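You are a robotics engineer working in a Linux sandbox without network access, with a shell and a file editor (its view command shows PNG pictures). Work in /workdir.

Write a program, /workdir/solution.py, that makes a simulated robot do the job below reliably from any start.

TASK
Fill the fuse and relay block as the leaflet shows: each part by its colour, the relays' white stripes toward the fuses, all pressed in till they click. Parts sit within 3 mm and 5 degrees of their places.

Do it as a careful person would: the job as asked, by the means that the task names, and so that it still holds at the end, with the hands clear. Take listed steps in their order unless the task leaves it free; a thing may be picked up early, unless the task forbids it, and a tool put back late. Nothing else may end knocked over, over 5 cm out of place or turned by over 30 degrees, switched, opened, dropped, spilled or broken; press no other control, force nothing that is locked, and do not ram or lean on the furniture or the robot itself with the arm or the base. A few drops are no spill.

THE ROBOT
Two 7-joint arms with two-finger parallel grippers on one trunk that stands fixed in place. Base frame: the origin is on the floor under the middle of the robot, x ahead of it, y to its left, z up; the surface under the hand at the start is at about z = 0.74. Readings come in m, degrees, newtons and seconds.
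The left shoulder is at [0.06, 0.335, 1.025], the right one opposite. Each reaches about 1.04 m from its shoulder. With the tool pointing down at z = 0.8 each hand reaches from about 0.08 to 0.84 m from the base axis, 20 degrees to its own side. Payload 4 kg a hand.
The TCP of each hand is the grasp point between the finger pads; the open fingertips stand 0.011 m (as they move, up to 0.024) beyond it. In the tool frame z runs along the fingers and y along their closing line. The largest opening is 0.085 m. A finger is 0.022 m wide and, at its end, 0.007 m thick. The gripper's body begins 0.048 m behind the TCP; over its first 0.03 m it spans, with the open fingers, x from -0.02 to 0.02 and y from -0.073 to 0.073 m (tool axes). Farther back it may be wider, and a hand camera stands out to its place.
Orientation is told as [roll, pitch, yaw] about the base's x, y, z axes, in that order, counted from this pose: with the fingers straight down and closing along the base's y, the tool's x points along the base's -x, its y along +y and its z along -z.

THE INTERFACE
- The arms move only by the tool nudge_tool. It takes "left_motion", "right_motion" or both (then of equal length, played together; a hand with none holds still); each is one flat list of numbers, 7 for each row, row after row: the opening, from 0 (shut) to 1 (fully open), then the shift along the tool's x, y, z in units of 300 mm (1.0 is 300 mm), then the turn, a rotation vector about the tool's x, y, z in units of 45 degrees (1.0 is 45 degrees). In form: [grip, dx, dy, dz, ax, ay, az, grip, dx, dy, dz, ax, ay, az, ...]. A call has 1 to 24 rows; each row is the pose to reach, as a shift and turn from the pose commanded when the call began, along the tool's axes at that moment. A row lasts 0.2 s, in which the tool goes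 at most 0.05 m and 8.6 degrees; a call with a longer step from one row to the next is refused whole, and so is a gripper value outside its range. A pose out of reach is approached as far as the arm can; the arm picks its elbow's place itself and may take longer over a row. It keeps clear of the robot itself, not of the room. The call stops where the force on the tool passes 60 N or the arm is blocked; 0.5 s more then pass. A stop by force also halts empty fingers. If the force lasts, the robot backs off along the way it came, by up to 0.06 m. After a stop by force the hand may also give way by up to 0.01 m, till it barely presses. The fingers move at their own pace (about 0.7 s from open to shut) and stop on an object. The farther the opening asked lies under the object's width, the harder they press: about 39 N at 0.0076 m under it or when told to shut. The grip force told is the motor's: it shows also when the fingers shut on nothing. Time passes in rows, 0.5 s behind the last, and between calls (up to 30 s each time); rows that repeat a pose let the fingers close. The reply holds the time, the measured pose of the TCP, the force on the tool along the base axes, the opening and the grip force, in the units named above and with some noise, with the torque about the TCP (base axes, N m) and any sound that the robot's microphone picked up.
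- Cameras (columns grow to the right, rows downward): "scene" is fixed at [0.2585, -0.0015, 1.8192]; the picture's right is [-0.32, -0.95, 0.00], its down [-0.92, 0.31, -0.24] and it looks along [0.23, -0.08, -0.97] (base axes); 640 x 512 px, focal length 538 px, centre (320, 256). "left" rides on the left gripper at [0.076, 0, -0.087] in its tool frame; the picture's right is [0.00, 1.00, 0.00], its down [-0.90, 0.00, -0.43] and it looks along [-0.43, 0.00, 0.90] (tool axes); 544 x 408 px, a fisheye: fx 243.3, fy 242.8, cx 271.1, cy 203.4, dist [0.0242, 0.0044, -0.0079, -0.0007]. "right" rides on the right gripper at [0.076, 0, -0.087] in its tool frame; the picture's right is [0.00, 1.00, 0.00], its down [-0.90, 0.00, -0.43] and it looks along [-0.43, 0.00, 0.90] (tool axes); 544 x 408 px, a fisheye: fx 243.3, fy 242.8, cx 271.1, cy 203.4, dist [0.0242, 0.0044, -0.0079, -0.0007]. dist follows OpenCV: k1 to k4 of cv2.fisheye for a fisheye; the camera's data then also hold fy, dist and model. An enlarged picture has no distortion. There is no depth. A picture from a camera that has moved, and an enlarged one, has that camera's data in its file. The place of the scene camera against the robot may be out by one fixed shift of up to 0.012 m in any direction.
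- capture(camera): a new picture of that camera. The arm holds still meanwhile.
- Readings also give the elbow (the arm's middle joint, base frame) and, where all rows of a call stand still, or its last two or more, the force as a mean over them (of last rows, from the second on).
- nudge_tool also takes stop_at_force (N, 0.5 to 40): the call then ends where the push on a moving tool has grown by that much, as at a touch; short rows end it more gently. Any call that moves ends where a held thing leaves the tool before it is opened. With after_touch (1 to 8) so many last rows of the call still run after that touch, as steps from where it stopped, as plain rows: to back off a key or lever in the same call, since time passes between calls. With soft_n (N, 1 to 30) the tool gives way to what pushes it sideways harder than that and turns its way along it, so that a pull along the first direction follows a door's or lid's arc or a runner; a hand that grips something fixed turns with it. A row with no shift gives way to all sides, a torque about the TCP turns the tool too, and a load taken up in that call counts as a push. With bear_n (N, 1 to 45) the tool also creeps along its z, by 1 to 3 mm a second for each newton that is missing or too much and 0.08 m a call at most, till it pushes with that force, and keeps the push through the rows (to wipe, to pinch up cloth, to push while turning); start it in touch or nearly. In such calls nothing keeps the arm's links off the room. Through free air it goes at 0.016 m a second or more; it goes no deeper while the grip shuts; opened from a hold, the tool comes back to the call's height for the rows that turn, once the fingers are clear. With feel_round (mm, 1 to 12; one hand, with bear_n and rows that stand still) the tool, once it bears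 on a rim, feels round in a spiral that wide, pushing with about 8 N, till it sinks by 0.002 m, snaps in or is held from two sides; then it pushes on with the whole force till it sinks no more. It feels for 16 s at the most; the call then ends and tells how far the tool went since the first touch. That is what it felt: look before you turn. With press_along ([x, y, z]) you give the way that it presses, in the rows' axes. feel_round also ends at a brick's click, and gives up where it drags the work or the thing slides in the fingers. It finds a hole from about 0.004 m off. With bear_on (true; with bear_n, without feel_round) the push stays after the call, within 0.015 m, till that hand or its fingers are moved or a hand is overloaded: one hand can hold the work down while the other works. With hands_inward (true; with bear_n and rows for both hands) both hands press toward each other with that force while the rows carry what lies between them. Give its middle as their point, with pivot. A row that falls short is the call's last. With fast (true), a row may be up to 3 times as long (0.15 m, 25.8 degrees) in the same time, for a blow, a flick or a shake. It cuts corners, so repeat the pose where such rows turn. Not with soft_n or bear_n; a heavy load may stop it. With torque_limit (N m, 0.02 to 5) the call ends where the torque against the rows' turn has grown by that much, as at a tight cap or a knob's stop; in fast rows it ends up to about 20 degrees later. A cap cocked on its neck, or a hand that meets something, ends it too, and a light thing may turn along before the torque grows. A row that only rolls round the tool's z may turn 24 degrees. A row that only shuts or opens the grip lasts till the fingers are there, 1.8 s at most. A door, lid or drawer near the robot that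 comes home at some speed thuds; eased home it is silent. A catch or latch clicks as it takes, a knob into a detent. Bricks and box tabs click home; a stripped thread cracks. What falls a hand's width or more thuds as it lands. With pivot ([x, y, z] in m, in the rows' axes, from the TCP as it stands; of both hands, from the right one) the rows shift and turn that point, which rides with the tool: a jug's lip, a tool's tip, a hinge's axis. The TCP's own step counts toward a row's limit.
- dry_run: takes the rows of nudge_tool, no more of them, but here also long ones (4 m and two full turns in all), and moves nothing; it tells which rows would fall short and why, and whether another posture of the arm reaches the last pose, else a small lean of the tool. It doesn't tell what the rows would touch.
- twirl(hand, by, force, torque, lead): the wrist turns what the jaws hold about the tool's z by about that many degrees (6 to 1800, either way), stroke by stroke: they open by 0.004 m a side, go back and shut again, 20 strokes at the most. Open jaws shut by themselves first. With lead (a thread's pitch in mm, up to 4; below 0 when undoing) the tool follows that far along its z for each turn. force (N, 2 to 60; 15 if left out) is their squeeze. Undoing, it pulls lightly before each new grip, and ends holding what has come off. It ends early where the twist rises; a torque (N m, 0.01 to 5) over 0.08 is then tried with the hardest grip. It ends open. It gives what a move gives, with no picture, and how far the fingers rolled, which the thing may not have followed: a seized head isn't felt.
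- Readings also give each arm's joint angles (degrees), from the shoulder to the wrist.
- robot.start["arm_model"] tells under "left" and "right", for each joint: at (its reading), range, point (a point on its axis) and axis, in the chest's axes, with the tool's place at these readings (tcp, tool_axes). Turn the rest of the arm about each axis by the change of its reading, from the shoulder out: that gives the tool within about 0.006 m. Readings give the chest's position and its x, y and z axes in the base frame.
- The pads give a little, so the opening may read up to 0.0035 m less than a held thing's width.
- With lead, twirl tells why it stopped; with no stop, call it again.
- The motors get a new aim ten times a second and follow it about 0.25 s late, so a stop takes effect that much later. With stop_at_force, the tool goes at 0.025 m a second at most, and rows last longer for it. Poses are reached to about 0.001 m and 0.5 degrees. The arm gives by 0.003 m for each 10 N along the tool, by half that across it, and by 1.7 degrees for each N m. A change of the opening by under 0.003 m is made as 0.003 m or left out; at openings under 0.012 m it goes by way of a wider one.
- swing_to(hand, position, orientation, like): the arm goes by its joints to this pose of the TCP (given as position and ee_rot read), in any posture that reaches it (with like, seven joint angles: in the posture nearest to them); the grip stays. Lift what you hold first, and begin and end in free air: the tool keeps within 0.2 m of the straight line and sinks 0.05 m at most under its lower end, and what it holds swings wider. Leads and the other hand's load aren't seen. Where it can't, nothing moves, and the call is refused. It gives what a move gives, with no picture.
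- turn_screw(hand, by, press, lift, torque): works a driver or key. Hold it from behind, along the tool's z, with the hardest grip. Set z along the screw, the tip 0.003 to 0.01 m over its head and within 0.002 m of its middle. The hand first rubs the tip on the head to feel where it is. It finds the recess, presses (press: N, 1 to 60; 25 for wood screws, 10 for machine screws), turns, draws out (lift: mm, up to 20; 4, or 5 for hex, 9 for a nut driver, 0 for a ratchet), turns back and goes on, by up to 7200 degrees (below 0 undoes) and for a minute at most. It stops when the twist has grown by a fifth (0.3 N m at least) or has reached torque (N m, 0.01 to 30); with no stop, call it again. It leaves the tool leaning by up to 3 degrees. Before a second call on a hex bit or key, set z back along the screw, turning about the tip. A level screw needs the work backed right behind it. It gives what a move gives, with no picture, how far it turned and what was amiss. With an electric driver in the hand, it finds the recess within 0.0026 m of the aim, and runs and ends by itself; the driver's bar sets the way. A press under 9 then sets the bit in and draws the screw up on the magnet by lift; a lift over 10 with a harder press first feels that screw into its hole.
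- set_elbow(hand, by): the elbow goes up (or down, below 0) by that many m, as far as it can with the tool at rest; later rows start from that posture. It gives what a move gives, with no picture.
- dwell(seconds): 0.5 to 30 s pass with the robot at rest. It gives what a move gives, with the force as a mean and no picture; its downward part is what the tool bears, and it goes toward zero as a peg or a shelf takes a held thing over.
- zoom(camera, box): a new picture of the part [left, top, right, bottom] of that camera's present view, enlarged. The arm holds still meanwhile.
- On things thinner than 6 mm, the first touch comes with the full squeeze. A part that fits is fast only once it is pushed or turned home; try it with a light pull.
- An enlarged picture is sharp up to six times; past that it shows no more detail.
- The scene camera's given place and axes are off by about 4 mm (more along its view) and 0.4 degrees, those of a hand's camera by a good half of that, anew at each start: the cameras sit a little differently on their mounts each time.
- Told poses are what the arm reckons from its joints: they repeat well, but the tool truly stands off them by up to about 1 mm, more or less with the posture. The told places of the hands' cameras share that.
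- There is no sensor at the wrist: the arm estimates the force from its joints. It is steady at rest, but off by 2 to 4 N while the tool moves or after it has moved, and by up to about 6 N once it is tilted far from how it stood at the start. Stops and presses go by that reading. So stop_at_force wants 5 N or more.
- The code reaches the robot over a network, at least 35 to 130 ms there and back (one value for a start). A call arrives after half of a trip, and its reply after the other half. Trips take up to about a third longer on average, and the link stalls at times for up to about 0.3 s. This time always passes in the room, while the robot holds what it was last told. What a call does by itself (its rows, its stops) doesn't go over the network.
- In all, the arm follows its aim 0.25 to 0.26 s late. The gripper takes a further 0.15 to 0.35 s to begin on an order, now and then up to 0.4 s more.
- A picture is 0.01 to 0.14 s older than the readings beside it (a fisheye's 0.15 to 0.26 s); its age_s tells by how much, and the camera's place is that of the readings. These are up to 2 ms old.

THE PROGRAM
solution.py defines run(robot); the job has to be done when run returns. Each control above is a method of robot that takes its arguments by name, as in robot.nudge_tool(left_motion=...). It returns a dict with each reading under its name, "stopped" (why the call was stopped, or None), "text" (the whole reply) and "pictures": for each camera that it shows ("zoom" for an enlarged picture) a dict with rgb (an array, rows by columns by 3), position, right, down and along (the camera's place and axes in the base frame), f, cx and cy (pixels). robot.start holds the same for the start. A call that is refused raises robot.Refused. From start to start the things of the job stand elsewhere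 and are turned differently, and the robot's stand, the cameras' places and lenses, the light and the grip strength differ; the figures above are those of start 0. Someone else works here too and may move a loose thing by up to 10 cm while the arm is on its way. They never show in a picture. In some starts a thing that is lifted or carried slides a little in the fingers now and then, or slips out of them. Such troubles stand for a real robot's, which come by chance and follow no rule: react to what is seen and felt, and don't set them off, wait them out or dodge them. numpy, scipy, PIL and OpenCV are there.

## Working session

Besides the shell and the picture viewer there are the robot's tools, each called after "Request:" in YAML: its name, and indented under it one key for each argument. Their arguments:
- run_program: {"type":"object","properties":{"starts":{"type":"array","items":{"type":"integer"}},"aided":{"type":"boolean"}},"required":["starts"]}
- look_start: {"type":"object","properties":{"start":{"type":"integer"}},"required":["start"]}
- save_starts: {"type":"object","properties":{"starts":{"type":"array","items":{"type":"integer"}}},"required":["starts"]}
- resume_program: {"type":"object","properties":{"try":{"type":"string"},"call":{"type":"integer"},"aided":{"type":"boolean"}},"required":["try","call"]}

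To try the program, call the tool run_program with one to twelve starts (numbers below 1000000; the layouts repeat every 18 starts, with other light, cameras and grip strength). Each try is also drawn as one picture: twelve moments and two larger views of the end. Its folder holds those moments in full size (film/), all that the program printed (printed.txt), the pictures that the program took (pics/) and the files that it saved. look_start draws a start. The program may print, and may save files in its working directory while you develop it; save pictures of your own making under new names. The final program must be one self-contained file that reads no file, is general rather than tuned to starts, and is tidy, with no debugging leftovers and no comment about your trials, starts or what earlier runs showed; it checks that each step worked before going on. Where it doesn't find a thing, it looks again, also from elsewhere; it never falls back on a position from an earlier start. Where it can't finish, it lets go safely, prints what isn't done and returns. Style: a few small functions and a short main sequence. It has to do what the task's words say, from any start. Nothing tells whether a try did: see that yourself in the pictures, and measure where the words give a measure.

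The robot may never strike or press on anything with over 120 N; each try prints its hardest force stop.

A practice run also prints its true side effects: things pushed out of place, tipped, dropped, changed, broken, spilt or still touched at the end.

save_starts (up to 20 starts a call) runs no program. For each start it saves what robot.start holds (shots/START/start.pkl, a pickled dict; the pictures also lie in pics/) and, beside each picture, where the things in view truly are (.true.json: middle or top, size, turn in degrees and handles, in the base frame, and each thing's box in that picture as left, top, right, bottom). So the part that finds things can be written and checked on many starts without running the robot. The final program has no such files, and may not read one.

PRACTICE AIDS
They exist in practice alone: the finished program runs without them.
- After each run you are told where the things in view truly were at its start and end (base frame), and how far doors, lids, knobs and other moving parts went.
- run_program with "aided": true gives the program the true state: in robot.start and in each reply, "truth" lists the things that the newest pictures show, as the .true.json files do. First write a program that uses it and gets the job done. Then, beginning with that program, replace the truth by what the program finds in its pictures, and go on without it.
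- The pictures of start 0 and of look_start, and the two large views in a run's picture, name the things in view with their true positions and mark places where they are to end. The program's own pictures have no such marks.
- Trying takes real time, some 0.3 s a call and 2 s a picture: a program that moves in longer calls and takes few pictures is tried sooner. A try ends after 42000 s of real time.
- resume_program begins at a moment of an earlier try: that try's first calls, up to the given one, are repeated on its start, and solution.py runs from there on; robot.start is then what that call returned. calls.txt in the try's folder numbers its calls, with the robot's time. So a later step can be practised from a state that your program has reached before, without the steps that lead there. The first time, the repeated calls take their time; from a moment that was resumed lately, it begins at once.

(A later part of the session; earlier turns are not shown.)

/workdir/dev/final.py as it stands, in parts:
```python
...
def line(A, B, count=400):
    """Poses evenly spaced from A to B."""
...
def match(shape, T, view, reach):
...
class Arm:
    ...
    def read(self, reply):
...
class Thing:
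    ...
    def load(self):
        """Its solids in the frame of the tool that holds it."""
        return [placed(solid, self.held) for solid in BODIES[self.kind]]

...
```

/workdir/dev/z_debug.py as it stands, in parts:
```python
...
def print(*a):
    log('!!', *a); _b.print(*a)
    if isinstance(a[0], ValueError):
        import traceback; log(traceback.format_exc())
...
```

View /workdir/runs/026_start728/film.png

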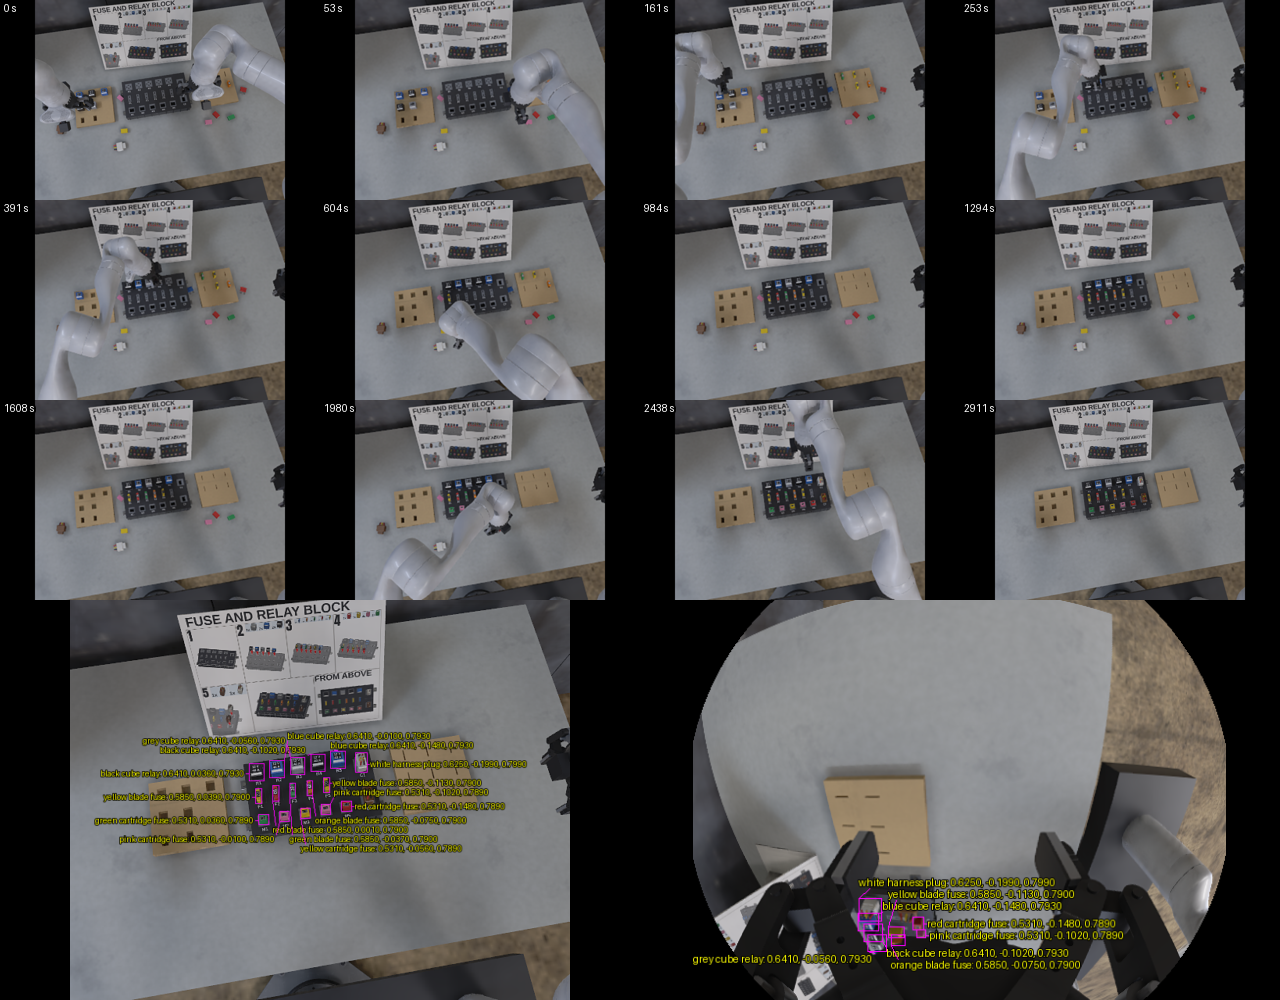

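```bash
cd /workdir/runs; grep " 90 " 026_start728/end.txt 026_start736/end.txt; ls 026_start728/pics | head; ls 026_start728/pics | wc -l; ls 026_start728/film; python - <<'E'
for s in (728,736):
    L=[l.split() for l in open(f'026_start{s}/calls.txt')]
    k=''.join({'zoom':'z','nudge_tool':'n','swing_to':'S'}.get(l[3],'?') for l in L)
    import re
    tours=[m.start() for m in re.finditer(r'(n+zzz){6,}',k)]
    print(s,[(t,L[t][1]) for t in tours[:5]], k.count('S'), [L[m.start()][:2] for m in re.finditer('S',k)][:10])
    for t in tours[1:3]:
        print(' '.join(f'{l[0]}:{l[1]}{l[3][0]}' for l in L[t-22:t+8]))
E
```

```text
026_start728/end.txt:blue blade fuse [0.888, -0.744, 0.004] -141.0 90 [0.0, 0.009]
026_start736/end.txt:green blade fuse [0.248, -0.278, 0.004] -89.0 90 [0.0, 0.009]
000_left.json
000_left.png
000_right.json
000_right.png
000_scene.json
000_scene.png
007_zoom.json
007_zoom.png
008_zoom.json
008_zoom.png
2152
00_0s.png
01_53s.png
02_161s.png
03_253s.png
04_391s.png
05_604s.png
06_984s.png
07_1294s.png
08_1608s.png
09_1980s.png
10_2438s.png
11_2911s.png
728 [(0, '4.8'), (504, '888.4'), (1503, '2285.6')] 0 []
483:847.5n 484:849.4n 485:851.2n 486:853.0n 487:854.9n 488:856.7n 489:858.5n 490:860.6n 491:862.0n 492:866.1n 493:868.1n 494:870.1n 495:872.0n 496:873.8n 497:875.6n 498:877.5n 499:879.3n 500:882.4n 501:884.7n 502:884.8z 503:886.7n 504:886.8z 505:888.4n 506:889.6n 507:890.9n 508:892.1n 509:894.3n 510:896.0n 511:898.0n 512:900.4n
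1482:2248.8n 1483:2251.1n 1484:2254.1n 1485:2258.5n 1486:2258.7z 1487:2260.5n 1488:2260.7z 1489:2262.5n 1490:2263.7n 1491:2265.0n 1492:2266.2n 1493:2268.6n 1494:2270.8n 1495:2272.8n 1496:2275.9n 1497:2278.7n 1498:2278.8z 1499:2279.3z 1500:2281.4n 1501:2282.7n 1502:2283.9n 1503:2284.0z 1504:2285.6n 1505:2286.9n 1506:2288.1n 1507:2289.7n 1508:2291.6n 1509:2293.4n 1510:2295.2n 1511:2297.1n
736 [(0, '4.8'), (258, '475.6'), (567, '1009.3'), (772, '1337.1'), (1691, '2606.9')] 1 [['649', '1119.1']]
237:430.5n 238:431.7n 239:432.9n 240:435.3n 241:436.9n 242:439.0n 243:442.7n 244:446.4n 245:446.5z 246:448.9n 247:450.1n 248:451.4n 249:453.4n 250:454.6n 251:456.6n 252:458.6n 253:462.0n 254:465.8n 255:469.2n 256:469.4z 257:471.0n 258:471.1z 259:475.6n 260:476.8n 261:478.0n 262:479.2n 263:481.4n 264:483.1n 265:484.7n 266:486.7n
546:963.5n 547:965.0n 548:967.0n 549:968.6n 550:972.2n 551:975.9n 552:977.9n 553:979.1n 554:980.3n 555:982.4n 556:984.2n 557:986.0n 558:987.8n 559:989.7n 560:991.5n 561:994.4n 562:998.1n 563:1001.5n 564:1005.5n 565:1005.6z 566:1007.5n 567:1007.6z 568:1009.3n 569:1010.5n 570:1011.8n 571:1013.0n 572:1015.4n 573:1017.0n 574:1019.1n 575:1022.5n
```

```bash
cd /workdir/runs; grep -h -B7 -A1 "slipped out" 02[345]_*/log.txt 019_*/log.txt | cut -c1-200 | head -150
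```

```text
   #71
1191 green cartridge 0 right y [22, 68] [ 0.582 -0.381  0.747] [0.581 0.136 0.789]
 seen green cartridge 493 0.93 [-0.1 -0.1 -0.1] [-0.6 -0.  -0.2]
   #72
 down False [0.3 0.2 0. ] [ 0.3 -0.1 -0.1] [-0.3  0.9 -0.6] 0.0284
HEARD thud
travel stopped in row 10 (right hand): the held thing left the tool; the comm [ 0.578 -0.269  0.9  ] [-17.  404.7 -58.8] [ 101.3  -64.6 -111.4] [ 37.8  43.4  23.9  82.3  17.3  64.5 -68.4] [ 66.  60.  
!! the green cartridge slipped out
survey missing [] 266MB 292s [634.749  43.782 785.001] -0.03
--
   #82
1298 pink cartridge 3 left z [1, 0] [0.613 0.198 0.749] [ 0.41  -0.15   0.749]
 seen pink cartridge 532 0.82 [-0.9 -0.2  0.2] [-0.2 -1.5 -0.1]
   #83
 down False [0.5 0.6 0. ] [-0.1  0.3 -0.1] [-0.4  0.   0.6] 0.0389
HEARD thud
travel stopped in row 11 (left hand): the held thing left the tool; the comma [ 0.415 -0.154  0.877] [  1.1  -0.2 -75.4] [-0.1 -0.   0.1] [ 50.8  48.   -6.5  64.8   5.6  67.6 -27.1] [ 54.  53.   0.  6
!! the pink cartridge slipped out
survey missing [] 257MB 296s [634.896  43.865 784.994] -0.02
--
 home 529 0.87 [-0.3  0.2 -0.5] [-0.4 -0.1  0. ] 
   #44
940 green blade 2 right x [0, 0] [ 0.691 -0.26   0.745] [0.41  0.    0.745]
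 seen green blade 645 0.88 [-0.3  0.3 -0.3] [ 0.1 -0.   0.1]
   #45
 down False [ 0.3 -0.  -0.5] [-0. -0.  0.] [-0.5 -1.1  1.1] 0.0392
travel stopped in row 7 (right hand): the held thing left the tool; the comma [ 0.583 -0.16   0.901] [-173.1  160.   -99.4] [ 1.   0.4 37.1] [  5.7  42.2 -23.9  75.7  18.4  66.1  -8.7] [44. 41.  0. 97
!! the green blade slipped out
survey missing [] 259MB 412s [585.234 -55.961 785.019] -0.06
--
   #37
690 red blade 1 right x [1, 0] [ 0.713 -0.208  0.745] [ 0.39  -0.3    0.745]
 seen red blade 648 0.94 [ 1.1  0.8 -0.1] [-1.4 -0.2 -0. ]
   #38
 down False [ 0.6 -0.1 -0.2] [ 0.1  0.3 -0. ] [-0.4  0.4  0.7] 0.038
HEARD thud
travel stopped in row 16 (right hand): the held thing left the tool; the comm [ 0.395 -0.297  0.899] [ -5.   -2.  -96.9] [ 0.2  0.2 -3.4] [  33.4   16.8   34.5  120.4  -12.5   45.9 -107.5] [ 43.  38. 
!! the red blade slipped out
survey missing [] 264MB 362s [585.121  43.699 784.989] -0.16
--
   #8
426 blue relay 1 left x [45, 45] [0.623 0.452 0.753] [ 0.41  -0.15   0.764]
 seen blue relay 1088 0.96 [-0.1  0.1  0.4] [-0.1 -0.3 -0.3]
   #9
 down False [0.1 0.3 0.8] [-0.3 -0.  -0.1] [-1.7 -0.8  0.5] 0.038
HEARD thud
travel stopped in row 6 (left hand): the held thing left the tool; the comman [0.597 0.411 0.901] [-179.9 -548.7  -89. ] [-35.4  95.4  74.8] [ -30.1   30.8   -4.8  122.1 -106.2   31.5  -21.5] [ 31.  5
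!! the blue relay slipped out
survey missing [] 269MB 434s [635.087  43.59  785.003] -0.08
--
 home 524 0.88 [ 0.2  0.3 -0.2] [-0.2 -0.   0.1] 
   #46
839 green blade 2 right x [1, 0] [ 0.705 -0.173  0.745] [ 0.41  -0.025  0.745]
 seen green blade 638 0.87 [ 0.2  0.5 -0.1] [-1.2  1.  -0.1]
   #47
 down False [-0.5 -0.3 -0.6] [0.2 0.4 0.3] [-0.5  0.1 -1.3] 0.0387
travel stopped in row 8 (right hand): the held thing left the tool; the comma [ 0.613 -0.127  0.9  ] [-202.7  102.   -98. ] [  2.9  -3.9 -92. ] [ 21.6  46.4  -0.5  63.4   3.9  72.4 -51.3] [  52.   40.
!! the green blade slipped out
survey missing [] 256MB 254s [585.023 -56.504 785.022] -0.01
--
survey missing [] 267MB 255s [585.39   43.882 785.013] -0.05
1257 pink cartridge 1 right y [45, 45] [ 0.335 -0.179  0.747] [0.531 0.09  0.789]
 seen pink cartridge 522 0.88 [0.1 0.2 0.3] [-0.  -0.4  0.2]
   #70
 down False [-0.7  0.4  0.2] [ 0.1 -0.   0. ] [-0.1  3.2 -0.7] 0.0284
HEARD thud
travel stopped in row 12 (right hand): the held thing left the tool; the comm [ 0.424 -0.031  0.9  ] [ 88.4 121.8 -53. ] [ 46.7 -26.9 -22. ] [ 43.3  42.  -29.3  92.8  53.4  78.4 -55.2] [  61.   46.   
!! the pink cartridge slipped out
survey missing [] 267MB 306s [585.39   43.882 785.013] -0.05
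--
 press 45 [-0.9 -0.8 -0.2] [ 0.5 -2.6 -0.1] [-1.  0. 44.] 0
 home 613 0.83 [ 0.2 -0.  -0.3] [ 0.   0.1 -0.1] true [ 0.1  0.1 -5.5] -90.0 0
   #24
527 blue relay 4 left z [15, 15] [0.797 0.157 0.753] [ 0.41  -0.1    0.754]
 seen blue relay 952 0.86 [-0.3  0.8 -0.3] [-0.9  0.3 -0.7]
   #25
 down False [ 0.2 -0.1  0. ] [-0.2 -0.1  0.2] [1.2 1.7 2.7] 0.0477
!! the blue relay slipped out
survey missing [] 256MB 206s [584.914 -55.995 785.025] -0.07
--
   #42
870 red blade 1 right x [1, 0] [ 0.497 -0.52   0.745] [ 0.41  -0.1    0.745]
 seen red blade 597 0.82 [ 0.  -0.1 -0. ] [0.7 0.7 0. ]
   #43
 down False [-0.1 -0.3 -0.2] [-0.3 -0.2 -0. ] [-0.7  0.8  0.5] 0.0381
HEARD thud
travel stopped in row 9 (right hand): the held thing left the tool; the comma [ 0.47 -0.39  0.9 ] [-60.1 290.1 -97.3] [ 1.5 -0.1 91.7] [-28.3  27.6 -29.1 104.   17.5  53.5  19.6] [ 45.  36.  17. 110. 
!! the red blade slipped out
survey missing [] 256MB 277s [584.914 -55.995 785.025] -0.07
--
 home 477 0.86 [ 0.  -0.1 -0.6] [-0.4 -0.1  0.1] true [ 0. -0. -6.] 90.0 0
   #48
1063 green blade 2 right z [8, 8] [ 0.691 -0.276  0.744] [ 0.41  -0.1    0.745]
 seen green blade 606 0.87 [ 0.2 -0.1  0.1] [-0.   0.   0.1]
   #49
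 down False [ 0.2 -0.5  0.6] [-0.1  0.3  0.2] [-0.3  1.1  1. ] 0.0415
travel stopped in row 11 (right hand): the held thing left the tool; the comm [ 0.598 -0.218  0.899] [-184.8  120.   -95.1] [  1.2   5.  114.3] [  -2.4   41.   -22.    77.9   12.5   62.4 -104.2] [ 34.
!! the green blade slipped out
survey missing [] 256MB 348s [584.914 -55.995 785.025] -0.07
--
   #66
1404 blue blade 5 left z [8, 8] [ 0.465 -0.176  0.745] [ 0.41  -0.15   0.745]
 seen blue blade 606 0.85 [-0.6 -0.  -0.1] [ 0.3  0.2 -0.4]
   #67
 down False [0.1 0.2 0.4] [-0.1 -0.  -0.3] [0.2 0.8 2.3] 0.0437
HEARD thud
travel stopped in row 9 (left hand): the held thing left the tool; the comman [ 0.414 -0.151  0.901] [ -3.4   1.8 -95.6] [ 0.6  0.8 10.3] [ 51.6  49.7   0.9  56.7  -5.3  78.5 -39.3] [ 51.  56.   0.  6
!! the blue blade slipped out
survey missing [] 256MB 401s [584.914 -55.995 785.025] -0.07
--
1849 yellow cartridge 2 right y [60, 30] [0.41  0.3   0.748] [ 0.531 -0.056  0.789]
contorted [ 11.1  70.6 -59.5  97.5  -9.5  -7.3  77. ]
 seen yellow cartridge 487 0.95 [ 0.6 -1.2 -0.3] [0.5 0.1 0.1]
   #89
 down False [-0.5  0.4 -0.3] [ 0.3 -0.  -0.1] [ 3.5  1.8 -2.8] 0.0279
contorted [  9.5  80.6 -62.7  96.7 -17.  -10.7  94.1]
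HEARD thud
!! the yellow cartridge slipped out
survey missing [] 256MB 461s [584.914 -55.995 785.025] -0.07
--
   #15
338 black relay 3 left z [22, 22] [0.843 0.233 0.753] [ 0.41  -0.15   0.754]
 seen black relay 856 0.93 [-0.6  2.8  0.4] [ 0.1 -0.3 -1. ]
   #16
 down False [ 0.8 -0.4 -0.4] [-0.2 -0.2 -0.3] [-0.5  1.5 -0.1] 0.0483
HEARD thud
travel stopped in row 4 (left hand): the held thing left the tool; the comman [0.793 0.2   0.901] [-390.3 -348.   -94.8] [ 1.1 -2.6 35.4] [11.4 53.   2.8 52.9 -1.8 54.1 -3.7] [  66.   53.    0.   73. 
!! the black relay slipped out
survey missing [] 267MB 322s [584.003  42.916 785.006] -0.22
--
 bear 8 [-0.9 -0.1  3.6] [-0.1 -0.1 -0.4] [2. 1. 4.] 0
 bear 15 [-0.9  0.1  0.1] [-0.1 -0.6 -0.2] [ 1.  0. 13.] 0
 bear 22 [-1.1  0.3 -0.3] [ 0.1 -1.2 -0.2] [ 1.  1. 20.] 0
 bear 30 [-1.8  1.1 -1.3] [ 0.2 -1.5 -0.2] [-1.  0. 29.] 0
 eased [-1.5  1.1 -1. ] [-0.2  0.1 -0. ] [-0.  1.  4.] 0
 held 104 0.85 [ 2.   0.4 -4.1] [-157.3   -0.9   87.2] 0.0179
   #82
!! the green cartridge slipped out
survey missing [] 267MB 848s [584.003  42.916 785.006] -0.22
```

```bash
cd /workdir/runs; python - <<'E'
import json
for s,t in ((728,504),(736,567),(736,772)):
    L=[l.split() for l in open(f'026_start{s}/calls.txt')]
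    print(s,' '.join(f'{l[0]}:{l[1]}{l[3][0]}' for l in L[t-3:t+22]))
    for n in (t-2,t):
        import glob
        for f in glob.glob(f'026_start{s}/pics/*.json'):
            pass
E
ls 026_start728/pics | sed -n 1,30p | tr '\n' ' '; cat 026_start728/pics/007_zoom.json | head -c 700; sed -n '/^def safe_path/,/^def tour/p' ../dev/g_work.py; sed -n '/^def take/,/^def block_mask/p' ../dev/g_work.py
```

```text
728 502:884.8z 503:886.7n 504:886.8z 505:888.4n 506:889.6n 507:890.9n 508:892.1n 509:894.3n 510:896.0n 511:898.0n 512:900.4n 513:902.4n 514:905.2n 515:906.6n 516:906.7z 517:906.9z 518:907.0z 519:909.3n 520:909.4z 521:909.5z 522:909.7z 523:911.8n 524:911.9z 525:912.1z 526:912.2z
736 565:1005.6z 566:1007.5n 567:1007.6z 568:1009.3n 569:1010.5n 570:1011.8n 571:1013.0n 572:1015.4n 573:1017.0n 574:1019.1n 575:1022.5n 576:1024.5n 577:1027.7n 578:1030.7n 579:1032.2n 580:1032.3z 581:1032.5z 582:1032.6z 583:1034.9n 584:1035.0z 585:1035.1z 586:1035.3z 587:1037.3n 588:1037.5z 589:1037.7z
736 770:1334.1n 771:1335.3n 772:1335.4z 773:1337.1n 774:1338.3n 775:1339.5n 776:1341.2n 777:1343.0n 778:1344.8n 779:1346.6n 780:1348.5n 781:1350.3n 782:1351.7n 783:1353.7n 784:1355.4n 785:1359.0n 786:1362.6n 787:1364.9n 788:1366.1n 789:1367.3n 790:1369.3n 791:1371.2n 792:1373.0n 793:1374.8n 794:1376.7n
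000_left.json 000_left.png 000_right.json 000_right.png 000_scene.json 000_scene.png 007_zoom.json 007_zoom.png 008_zoom.json 008_zoom.png 009_zoom.json 009_zoom.png 011_zoom.json 011_zoom.png 012_zoom.json 012_zoom.png 013_zoom.json 013_zoom.png 016_zoom.json 016_zoom.png 017_zoom.json 017_zoom.png 018_zoom.json 018_zoom.png 020_zoom.json 020_zoom.png 021_zoom.json 021_zoom.png 022_zoom.json 022_zoom.png {"position": [0.4808, 0.5754, 1.0873], "right": [1.0, 0.0009, -0.0019], "down": [0.0016, -0.9028, 0.43], "along": [-0.0013, -0.43, -0.9028], "f": 540.7, "cx": 435.1, "cy": 556.0, "age_s": 0.214}def safe_path(place, arm, goal, load):
    """A path that rises, crosses over everything and comes down on the goal."""
    obstacles, hand = solids_of(place.known())[1:], hand_solids(max(arm.width, arm.opening)) + list(load)
    found = []
    for height in (CRUISE, CRUISE + 0.07):
        ends = [shifted(T, max(0, height - T[2, 3]) * Z) for T in (arm.pose, goal)]
        inward = [np.minimum(T[:3, 3], [0.56, 1, 2]) for T in ends]
        for via in ([], inward, None, [(0.48, 0.2 * arm.side, height + 0.03)]):
            across = arm.route(*ends, via)
            probes = across[::27]
            room = clearance(hand, probes, obstacles, 0.02) if obstacles else np.ones(1)
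            strained = (np.isinf(arm.chain.postures(probes, PLANNED)[1].min(1)) | (clearance(hand, probes, [TRUNK]) < 0))[2:].mean()
            path = np.concatenate([line(arm.pose, ends[0]), across, line(ends[1], goal)])
            if room.min() > 0.015 and not strained:
                return path
            found.append((room.min() < min(0.005, room[0], room[-1]) - 0.001, strained, -room.min(), path))
    tight, _, _, path = min(found, key=lambda way: way[:3])
    log('route', np.array([(w[1], -w[2]) for w in found]).ravel().round(3))
    if tight:
        raise Trouble('no free way')
    return path


def travel(place, arm, goal, load=()):
    """Takes a hand through free air to a pose, with the other hand out of the way."""
    for other in place.arms:
        if other is not arm and not other.at(other.home, 0.05, 180) and goal is not arm.home:
            travel(place, other, other.home)
    if not arm.chain.reaches(goal):
        raise Trouble('out of reach')
    for attempt in range(4):
        if arm.at(goal) or load and not arm.holds():
            return
        if arm.contorted():
            log('contorted', arm.angles)
            arm.follow(safe_path(place, arm, arm.home, load))
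            arm.swing(arm.home)
        elif attempt == 2 and arm.pose[2, 3] > CRUISE - 0.01:
            arm.swing(shifted(goal, max(0, CRUISE + 0.06 - goal[2, 3]) * Z))
        stopped = arm.move(goal, pace=0.02) if arm.at(goal, 0.03, 12) else arm.follow(safe_path(place, arm, goal, load))
        if stopped or not arm.at(goal):
            log('travel', str(stopped)[:70], arm.pose[:3, 3], *shown(gap(arm.pose, goal)), arm.angles, arm.chain.posture(goal).round())
        if 'force' in str(stopped):
            raise Trouble('the hand met something on its way')
    if not arm.at(goal):
        raise Trouble('the arm does not get there')


def tour(place, arm):
def take(place, arm, part, grasp, width):
    """Picks a part up; tells whether it did, or whether the part lay otherwise than planned."""
    before, obstacles = part.pose, solids_of(place.known(part))
    room = clearance(hand_solids(width, SPREAD + 0.003), (before @ grasp)[None], obstacles)[0]
    arm.grip(width + 2 * SPREAD + np.clip(0.004 + 2 * room, 0.0005, 0.006))
    inspect(place, arm, part, before @ grasp)
    tool, (shift, twist) = part.pose @ grasp, gap(before, part.pose)
    if np.linalg.norm(shift) > 0.008 or np.linalg.norm(twist) > 10:
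        return False
    if not suits(arm, grasp, width, shifted(part.pose, 0.0007 * Z), obstacles):
        part.misses.append(tool[:3, :3])
        return False
    arm.move(shifted(tool, 0.03 * Z), pace=0.015)
    arm.settle(shifted(tool, 0.03 * Z))
    _stopped = arm.move(tool, pace=0.005, stop_at_force=10)
    log(' down', bool(_stopped), *shown(gap(tool, arm.pose)), arm.force, arm.width)
    if arm.pose[2, 3] < tool[2, 3] + 0.0025:
        arm.grip(0)
    pins = PIN_GRIPS.get(part.kind, 0) * abs(grasp[2, 1])
    if not -0.005 - pins < arm.width - width < 0.003 or arm.opening:
        log(' width', arm.width, width)
        part.misses.append(tool[:3, :3])
        let_go(arm, max(width, arm.width))
        raise Trouble(f'no hold on the {part}')
    part.held, part.pose = inverse(arm.pose) @ part.pose @ pose(place=np.clip(arm.width - width, -pins, 0) / 2 * Z), None
    arm.rise(HOVER, pace=0.01)
    return True


def let_go(arm, width):
    arm.grip(width + 2 * SPREAD + 0.001)
    arm.rise(HOVER, pace=0.01)


def check_hold(place, arm, part):
    """Finds how a part now sits between the fingers, where it may have slid or turned."""
    if not arm.holds():
        raise Trouble(f'the {part} slipped out')
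    before = arm.pose @ part.held
    view = arm.look(before[:3, 3], 0.036).past([block_mask(place)])
    T = pose_in_fingers(part, before, view, arm.pose)
    log(' held', agreement(SHAPES[part.kind], T, [view], 0.0003, 0.5).round(2), agreement(SHAPES[part.kind], T, [view], 0.0008).round(2), *shown([v @ arm.pose[:3, :3] for v in gap(before, T)]), arm.width)
    keep('held', part, [view], T, before, tool=arm.pose)
    if agreement(SHAPES[part.kind], T, [view], 0.0008) < 0.45:
        raise Trouble(f'the {part} does not show in the fingers')
    part.held = inverse(arm.pose) @ T


def carry(place, arm, part, number, target):
    """Carries a held part to just over a place that suits the way it is held; gives that place."""
    for checks in range(5):
        grasp, width = inverse(part.held), arm.width - LEEWAY
        if not suits(arm, grasp, width, shifted(target, LEEWAY * Z), solids_of(place.known())):
            target = place.planner(part, number).place_for(arm, grasp, width)
            log(' new target', None if target is None else target[:3, 3])
        if target is None:
            break
        if checks and arm.at(target @ grasp, 0.055, 22):
            return target
        travel(place, arm, shifted(target @ grasp, (HOVER - 0.01) * Z), part.load())
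        check_hold(place, arm, part)
    raise Trouble(f'the {part} sits badly in the fingers')


def set_down(arm, part, target):
    tool = target @ inverse(part.held)
    arm.settle(shifted(tool, 0.012 * Z))
    _stopped = arm.move(shifted(tool, -0.0005 * Z), pace=0.003, stop_at_force=7)
    log(' set', bool(_stopped), *shown(gap(tool, arm.pose)), arm.force)
    part.left_at(target)
    let_go(arm, arm.width + 0.003)


def block_mask(place):
```

```bash
cd /workdir/runs; python - <<'E'
import glob,re,numpy as np
for f in sorted(glob.glob('0[12]*/log.txt')):
    L=open(f).read().split('\n')
    for i,l in enumerate(L):
        m=re.match(r'!! the (\w+ \w+) slipped out',l)
        if m and 'left the tool' in L[i-1]:
            p=np.array(re.search(r'\[([^\]]*)\]',L[i-1]).group(1).split(),float)
            nx=[x for x in L[i:] if re.match(r'\d+ '+m.group(1),x)][:1]
            if nx:
                q=np.array(re.findall(r'\[([^\]]*)\]',nx[0])[1].split(),float)
                print(f[:14],m.group(1),p,q,np.linalg.norm((p-q)[:2]).round(3))
E
cat > /workdir/solution.py <<'E'
import numpy as np
def run(robot):
    s = robot.start
    print(s['text'][:900])
    for k in range(10):
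        r = robot.capture(camera='scene')
        t = r.get('truth') or []
        t = t['things'] if isinstance(t, dict) else t
        print(r['time'], [(x['centre'], x['tilt']) for x in t if x['name'].startswith('blue blade')])
    raise SystemExit
E
```

```text
Traceback (most recent call last):
  File "<stdin>", line 7, in <module>
ValueError: could not convert string to float: '0.098,'
```

Request:
resume_program:
  try: "026_start728"
  call: 511
  aided: true

```text
start 728: the program crashed; ended at 898 s after 1 calls; force stops 0; side effects: wj maxi is still touched; picture: runs/027_start728/film.png
truly, at the start (base frame, m): black cube relay middle [0.585, 0.261, 0.766], turned -90.0 degrees; blue cube relay middle [0.641, 0.261, 0.766], turned -90.0 degrees; grey cube relay middle [0.585, 0.205, 0.766], turned -90.0 degrees; black cube relay middle [0.641, 0.205, 0.766], turned -90.0 degrees; blue cube relay middle [0.641, 0.149, 0.766], turned -90.0 degrees; yellow blade fuse middle [0.585, -0.365, 0.763], turned -90.0 degrees; red blade fuse middle [0.548, -0.488, 0.744], turned 154.0 degrees; green blade fuse middle [0.641, -0.309, 0.763], turned -90.0 degrees; orange blade fuse middle [0.585, -0.421, 0.763], turned -90.0 degrees; yellow blade fuse middle [0.641, -0.365, 0.763], turned -90.0 degrees; blue blade fuse middle [0.591, -0.246, 0.744], turned -164.0 degrees; green cartridge fuse middle [0.433, -0.399, 0.747], turned 12.0 degrees; pink cartridge fuse middle [0.606, 0.083, 0.747], turned -49.0 degrees; yellow cartridge fuse middle [0.452, 0.084, 0.747], turned 176.0 degrees; pink cartridge fuse middle [0.429, -0.293, 0.747], turned -5.0 degrees; red cartridge fuse middle [0.456, -0.335, 0.747], turned -57.0 degrees
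truly, at the end (base frame, m): black cube relay middle [0.641, -0.102, 0.793], turned -90.0 degrees; blue cube relay middle [0.641, -0.148, 0.793], turned -90.0 degrees; grey cube relay middle [0.641, -0.056, 0.793], turned -90.0 degrees; black cube relay middle [0.641, 0.036, 0.793], turned -91.0 degrees; blue cube relay middle [0.641, -0.01, 0.793], turned -90.0 degrees; yellow blade fuse middle [0.585, 0.039, 0.79], turned -90.0 degrees; red blade fuse middle [0.585, 0.001, 0.79], turned 90.0 degrees; green blade fuse middle [0.585, -0.037, 0.79], turned -90.0 degrees; orange blade fuse middle [0.585, -0.075, 0.79], turned -90.0 degrees; yellow blade fuse middle [0.585, -0.113, 0.79], turned -90.0 degrees; blue blade fuse middle [0.591, -0.246, 0.789], turned -158.0 degrees; green cartridge fuse middle [0.433, -0.399, 0.747], turned 12.0 degrees; pink cartridge fuse middle [0.606, 0.083, 0.747], turned -49.0 degrees; yellow cartridge fuse middle [0.452, 0.084, 0.747], turned 176.0 degrees; pink cartridge fuse middle [0.429, -0.293, 0.747], turned -5.0 degrees; red cartridge fuse middle [0.456, -0.335, 0.747], turned -57.0 degrees
time: 898.0
left_position: [0.4502, 0.4999, 1.0006]
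left_ee_rot: [0.1, 0.2, -90.1]
left_contact_force: [-0.7, -0.1, 0.0]
left_torque: [-0.04, -0.01, 0.13]
left_grip_width: 0.0
left_finger_force: 32.1
left_joint angles: [-2.6, 19.2, 28.7, 93.8, -9.6, 69.3, -56.6]
left_elbow: [0.201, 0.343, 1.421]
right_position: [0.5932, -0.2516, 0.8125]
right_ee_rot: [0.1, -15.4, 105.5]
right_contact_force: [0.0, -0.8, -0.8]
right_torque: [0.08, 0.16, -0.13]
right_grip_width: 0.0339
right_finger_force: 41.8
right_joint angles: [4.3, 47.6, 8.0, 81.5, -24.4, 58.3, -58.8]
right_elbow: [0.3708, -0.3118, 1.3081]
right joints allow a turn about the tool's z of: [140.0, -290.0]
chest position: [0.0001, 0.0001, 1.025]
chest axes: [[1.0, 0.0, 0.0], [0.0, 1.0, 0.0], [0.0, 0.0, 1.0]]
Traceback (most recent call last):
  File "solution.py", line 9, in run
    print(r['time'], [(x['centre'], x['tilt']) for x in t if x['name'].startswith('blue blade')])
          ~^^^^^^^^
KeyError: 'time'
```

```bash
cd /workdir/runs; python - <<'E'
import glob,re,numpy as np
for f in sorted(glob.glob('0[12]*/log.txt')):
    L=open(f).read().split('\n')
    for i,l in enumerate(L):
        m=re.match(r'!! the (\w+ \w+) slipped out',l)
        if m and 'left the tool' in L[i-1]:
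          try:
            p=np.array(re.search(r'\[([^\]]*)\]',L[i-1]).group(1).split(),float)
            nx=[x for x in L[i:] if re.match(r'\d+ '+m.group(1),x)][:1]
            pv=[x for x in L[:i] if re.match(r'\d+ '+m.group(1),x)][-1]
            if nx:
                q=np.array(re.findall(r'\[([^\]]*)\]',nx[0])[1].split(),float)
                print(f[:14],m.group(1),pv.split()[5],p,q,np.linalg.norm((p-q)[:2]).round(3))
          except Exception as e: pass
E
cat > /workdir/solution.py <<'E'
import numpy as np
def run(robot):
    s = robot.start
    print(s.get('stopped'), s.get('heard'), s['right_position'], s['right_ee_rot'], s['right_grip_width'])
    for k in range(14):
        r = robot.capture(camera='scene')
        t = r.get('truth') or []
        t = t['things'] if isinstance(t, dict) else t
        print(k, [(x['centre'], x['tilt']) for x in t if x['name'].startswith('blue blade')])
    raise ValueError('probe only')
E
```

```text
017_start76/lo black relay x [0.553 0.026 0.9  ] [0.604 0.339 0.771] 0.317
017_start78/lo black relay x [0.461 0.308 0.9  ] [0.522 0.34  0.754] 0.069
017_start78/lo yellow cartridge y [0.501 0.128 0.9  ] [0.382 0.116 0.748] 0.12
017_start79/lo blue relay y [ 0.689 -0.049  0.875] [ 0.619 -0.073  0.801] 0.074
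019_start85/lo red blade x [ 0.47 -0.39  0.9 ] [ 0.457 -0.391  0.754] 0.013
019_start85/lo green blade z [ 0.598 -0.218  0.899] [ 0.597 -0.242  0.745] 0.024
019_start85/lo blue blade z [ 0.414 -0.151  0.901] [ 0.36  -0.132  0.745] 0.057
019_start88/lo black relay z [0.793 0.2   0.901] [0.917 0.193 0.753] 0.124
020_start90/lo black relay x [0.555 0.369 0.898] [0.649 0.189 0.771] 0.203
020_start90/lo green cartridge x [0.459 0.172 0.901] [0.435 0.284 0.747] 0.115
020_start90/lo yellow cartridge y [ 0.377 -0.082  0.901] [ 0.351 -0.026  0.748] 0.062
020_start91/lo black relay x [ 0.413 -0.162  0.802] [ 0.404 -0.224  0.753] 0.063
020_start91/lo blue relay x [ 0.407 -0.009  0.894] [0.237 0.163 0.756] 0.242
020_start91/lo blue relay y [0.404 0.016 0.899] [ 0.522 -0.148  0.772] 0.202
020_start92/lo black relay x [0.603 0.291 0.9  ] [0.539 0.311 0.771] 0.067
023_start220/l green cartridge y [ 0.578 -0.269  0.9  ] [ 0.495 -0.297  0.748] 0.088
023_start225/l pink cartridge z [ 0.415 -0.154  0.877] [ 0.525 -0.242  0.749] 0.141
024_start360/l green blade x [ 0.583 -0.16   0.901] [ 0.747 -0.222  0.745] 0.175
024_start376/l red blade x [ 0.395 -0.297  0.899] [ 0.312 -0.285  0.744] 0.084
025_start547/l blue relay x [0.597 0.411 0.901] [0.606 0.589 0.753] 0.178
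025_start550/l green blade x [ 0.613 -0.127  0.9  ] [0.603 0.009 0.797] 0.136
025_start555/l pink cartridge y [ 0.424 -0.031  0.9  ] [ 0.336 -0.158  0.748] 0.155
```

Request:
resume_program:
  try: "026_start728"
  call: 512
  aided: true

```text
start 728: the program crashed; ended at 903 s after 14 calls; force stops 0; side effects: wj maxi is still touched; picture: runs/028_start728/film.png
truly, at the start (base frame, m): black cube relay middle [0.585, 0.261, 0.766], turned -90.0 degrees; blue cube relay middle [0.641, 0.261, 0.766], turned -90.0 degrees; grey cube relay middle [0.585, 0.205, 0.766], turned -90.0 degrees; black cube relay middle [0.641, 0.205, 0.766], turned -90.0 degrees; blue cube relay middle [0.641, 0.149, 0.766], turned -90.0 degrees; yellow blade fuse middle [0.585, -0.365, 0.763], turned -90.0 degrees; red blade fuse middle [0.548, -0.488, 0.744], turned 154.0 degrees; green blade fuse middle [0.641, -0.309, 0.763], turned -90.0 degrees; orange blade fuse middle [0.585, -0.421, 0.763], turned -90.0 degrees; yellow blade fuse middle [0.641, -0.365, 0.763], turned -90.0 degrees; blue blade fuse middle [0.591, -0.246, 0.744], turned -164.0 degrees; green cartridge fuse middle [0.433, -0.399, 0.747], turned 12.0 degrees; pink cartridge fuse middle [0.606, 0.083, 0.747], turned -49.0 degrees; yellow cartridge fuse middle [0.452, 0.084, 0.747], turned 176.0 degrees; pink cartridge fuse middle [0.429, -0.293, 0.747], turned -5.0 degrees; red cartridge fuse middle [0.456, -0.335, 0.747], turned -57.0 degrees
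truly, at the end (base frame, m): black cube relay middle [0.641, -0.102, 0.793], turned -90.0 degrees; blue cube relay middle [0.641, -0.148, 0.793], turned -90.0 degrees; grey cube relay middle [0.641, -0.056, 0.793], turned -90.0 degrees; black cube relay middle [0.641, 0.036, 0.793], turned -91.0 degrees; blue cube relay middle [0.641, -0.01, 0.793], turned -90.0 degrees; yellow blade fuse middle [0.585, 0.039, 0.79], turned -90.0 degrees; red blade fuse middle [0.585, 0.001, 0.79], turned 90.0 degrees; green blade fuse middle [0.585, -0.037, 0.79], turned -90.0 degrees; orange blade fuse middle [0.585, -0.075, 0.79], turned -90.0 degrees; yellow blade fuse middle [0.585, -0.113, 0.79], turned -90.0 degrees; blue blade fuse middle [0.346, -0.281, 0.779], turned -132.0 degrees; green cartridge fuse middle [0.433, -0.399, 0.747], turned 12.0 degrees; pink cartridge fuse middle [0.606, 0.083, 0.747], turned -49.0 degrees; yellow cartridge fuse middle [0.452, 0.084, 0.747], turned 176.0 degrees; pink cartridge fuse middle [0.429, -0.293, 0.747], turned -5.0 degrees; red cartridge fuse middle [0.456, -0.335, 0.747], turned -57.0 degrees
None None [0.3523, -0.2839, 0.8019] [-0.1, -15.3, 150.0] 0.0339
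0 [([0.346, -0.281, 0.779], 90)]
1 [([0.346, -0.281, 0.779], 90)]
2 [([0.346, -0.281, 0.779], 90)]
3 [([0.346, -0.281, 0.779], 90)]
4 [([0.346, -0.281, 0.779], 90)]
5 [([0.346, -0.281, 0.779], 90)]
6 [([0.346, -0.281, 0.779], 90)]
7 [([0.346, -0.281, 0.779], 90)]
8 [([0.346, -0.281, 0.779], 90)]
9 [([0.346, -0.281, 0.779], 90)]
10 [([0.346, -0.281, 0.779], 90)]
11 [([0.346, -0.281, 0.779], 90)]
12 [([0.346, -0.281, 0.779], 90)]
13 [([0.346, -0.281, 0.779], 90)]
Traceback (most recent call last):
  File "solution.py", line 10, in run
    raise ValueError('probe only')
ValueError: probe only
```

```bash
cd /workdir/dev; cp final.py ../solution.py; python - <<'E'
import pickle,glob,numpy as np
for f in sorted(glob.glob('../runs/025_*/survey1.pkl')):
    d=pickle.load(open(f,'rb')); P=d['table']
    def ext(o,v):
        r=P[:,:3]@v; return round(float((o@np.abs(v))+np.sign(v.sum())*((P[:,3]-P[:,:3]@o)[r>1e-6]/r[r>1e-6]).min()),3)
    o=np.array([.5,0,.74]); print(f[8:20],[ext(o,np.array(v,float)) for v in ([-1,0,0],[1,0,0],[0,-1,0],[0,1,0])])
E
cat y_drop.py; python - <<'E'
import json,numpy as np,cv2
ims=[]
for s in (0,4,8,16):
    j=json.load(open(f'/workdir/shots/{s}/pics/000_scene.json')); im=cv2.imread(f'/workdir/shots/{s}/pics/000_scene.png')
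    x,y=np.meshgrid(np.arange(1.2,0.05,-0.0035),np.arange(0.9,-0.9,-0.0035),indexing='ij')
    p=np.dstack([x,y,0*x+.74])-j['position']; l=p@np.array([j['right'],j['down'],j['along']]).T
    o=cv2.remap(im,(j['cx']+j['f']*l[...,0]/l[...,2]).astype('f4'),(j['cy']+j['f']*l[...,1]/l[...,2]).astype('f4'),1)
    for xx in (0.2,0.3,0.4,1.0): 
        r=int((1.2-xx)/.0035); cv2.line(o,(0,r),(60,r),(0,255,255)); cv2.line(o,(250,r),(265,r),(0,255,255)); cv2.putText(o,str(xx),(62,r+4),0,.4,(0,255,255))
    for yy in (-.7,.7): c=int((.9-yy)/.0035); cv2.line(o,(c,150),(c,200),(0,255,255))
    ims.append(o)
cv2.imwrite('/workdir/pics/z0.png',np.vstack([np.hstack(ims[:2]),np.hstack(ims[2:])]))
E
```

```text
025_start543 [0.25, 0.994, -0.654, 0.712]
025_start544 [0.274, 0.994, -0.614, 0.7]
025_start545 [0.25, 0.994, -0.655, 0.656]
025_start547 [0.274, 0.994, -0.667, 0.7]
025_start549 [0.274, 0.994, -0.629, 0.7]
025_start550 [0.25, 0.994, -0.719, 0.581]
025_start552 [0.25, 0.994, -0.675, 0.666]
025_start554 [0.274, 0.994, -0.619, 0.656]
025_start555 [0.25, 0.994, -0.627, 0.704]
025_start557 [0.25, 0.994, -0.654, 0.711]


_carry, _rng, _dropped = carry, np.random.default_rng(), set()
def carry(place, arm, part, number, target):
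    if target[2, 3] > BLOCK_TOP and id(part) not in _dropped:
        _dropped.add(id(part))
        if _rng.random() < 0.4:
            tool = target @ inverse(part.held)
            spot = tool[:3, 3] + [_rng.uniform(-0.02, 0.07), _rng.uniform(-0.07, 0.07), 0]
            tool = pose(tool[:3, :3], (*spot[:2], CRUISE))
            if arm.chain.reaches(tool):
                travel(place, arm, tool, [placed(solid, part.held) for solid in BODIES[part.kind]])
                arm.grip(arm.width + 0.012)
                arm.rise(0.01)
                v = arm.look(np.array([*spot[:2], 0.8]), 0.1)
                log('DROPPED', part, spot[:2], [(t['centre'], t.get('tilt')) for t in (_TRUTH[0]['things'] if isinstance(_TRUTH[0], dict) else _TRUTH[0]) if part.colour in t['name'] and part.kind in t['name']])
                raise Trouble(f'injected drop of the {part}')
    return _carry(place, arm, part, number, target)
```

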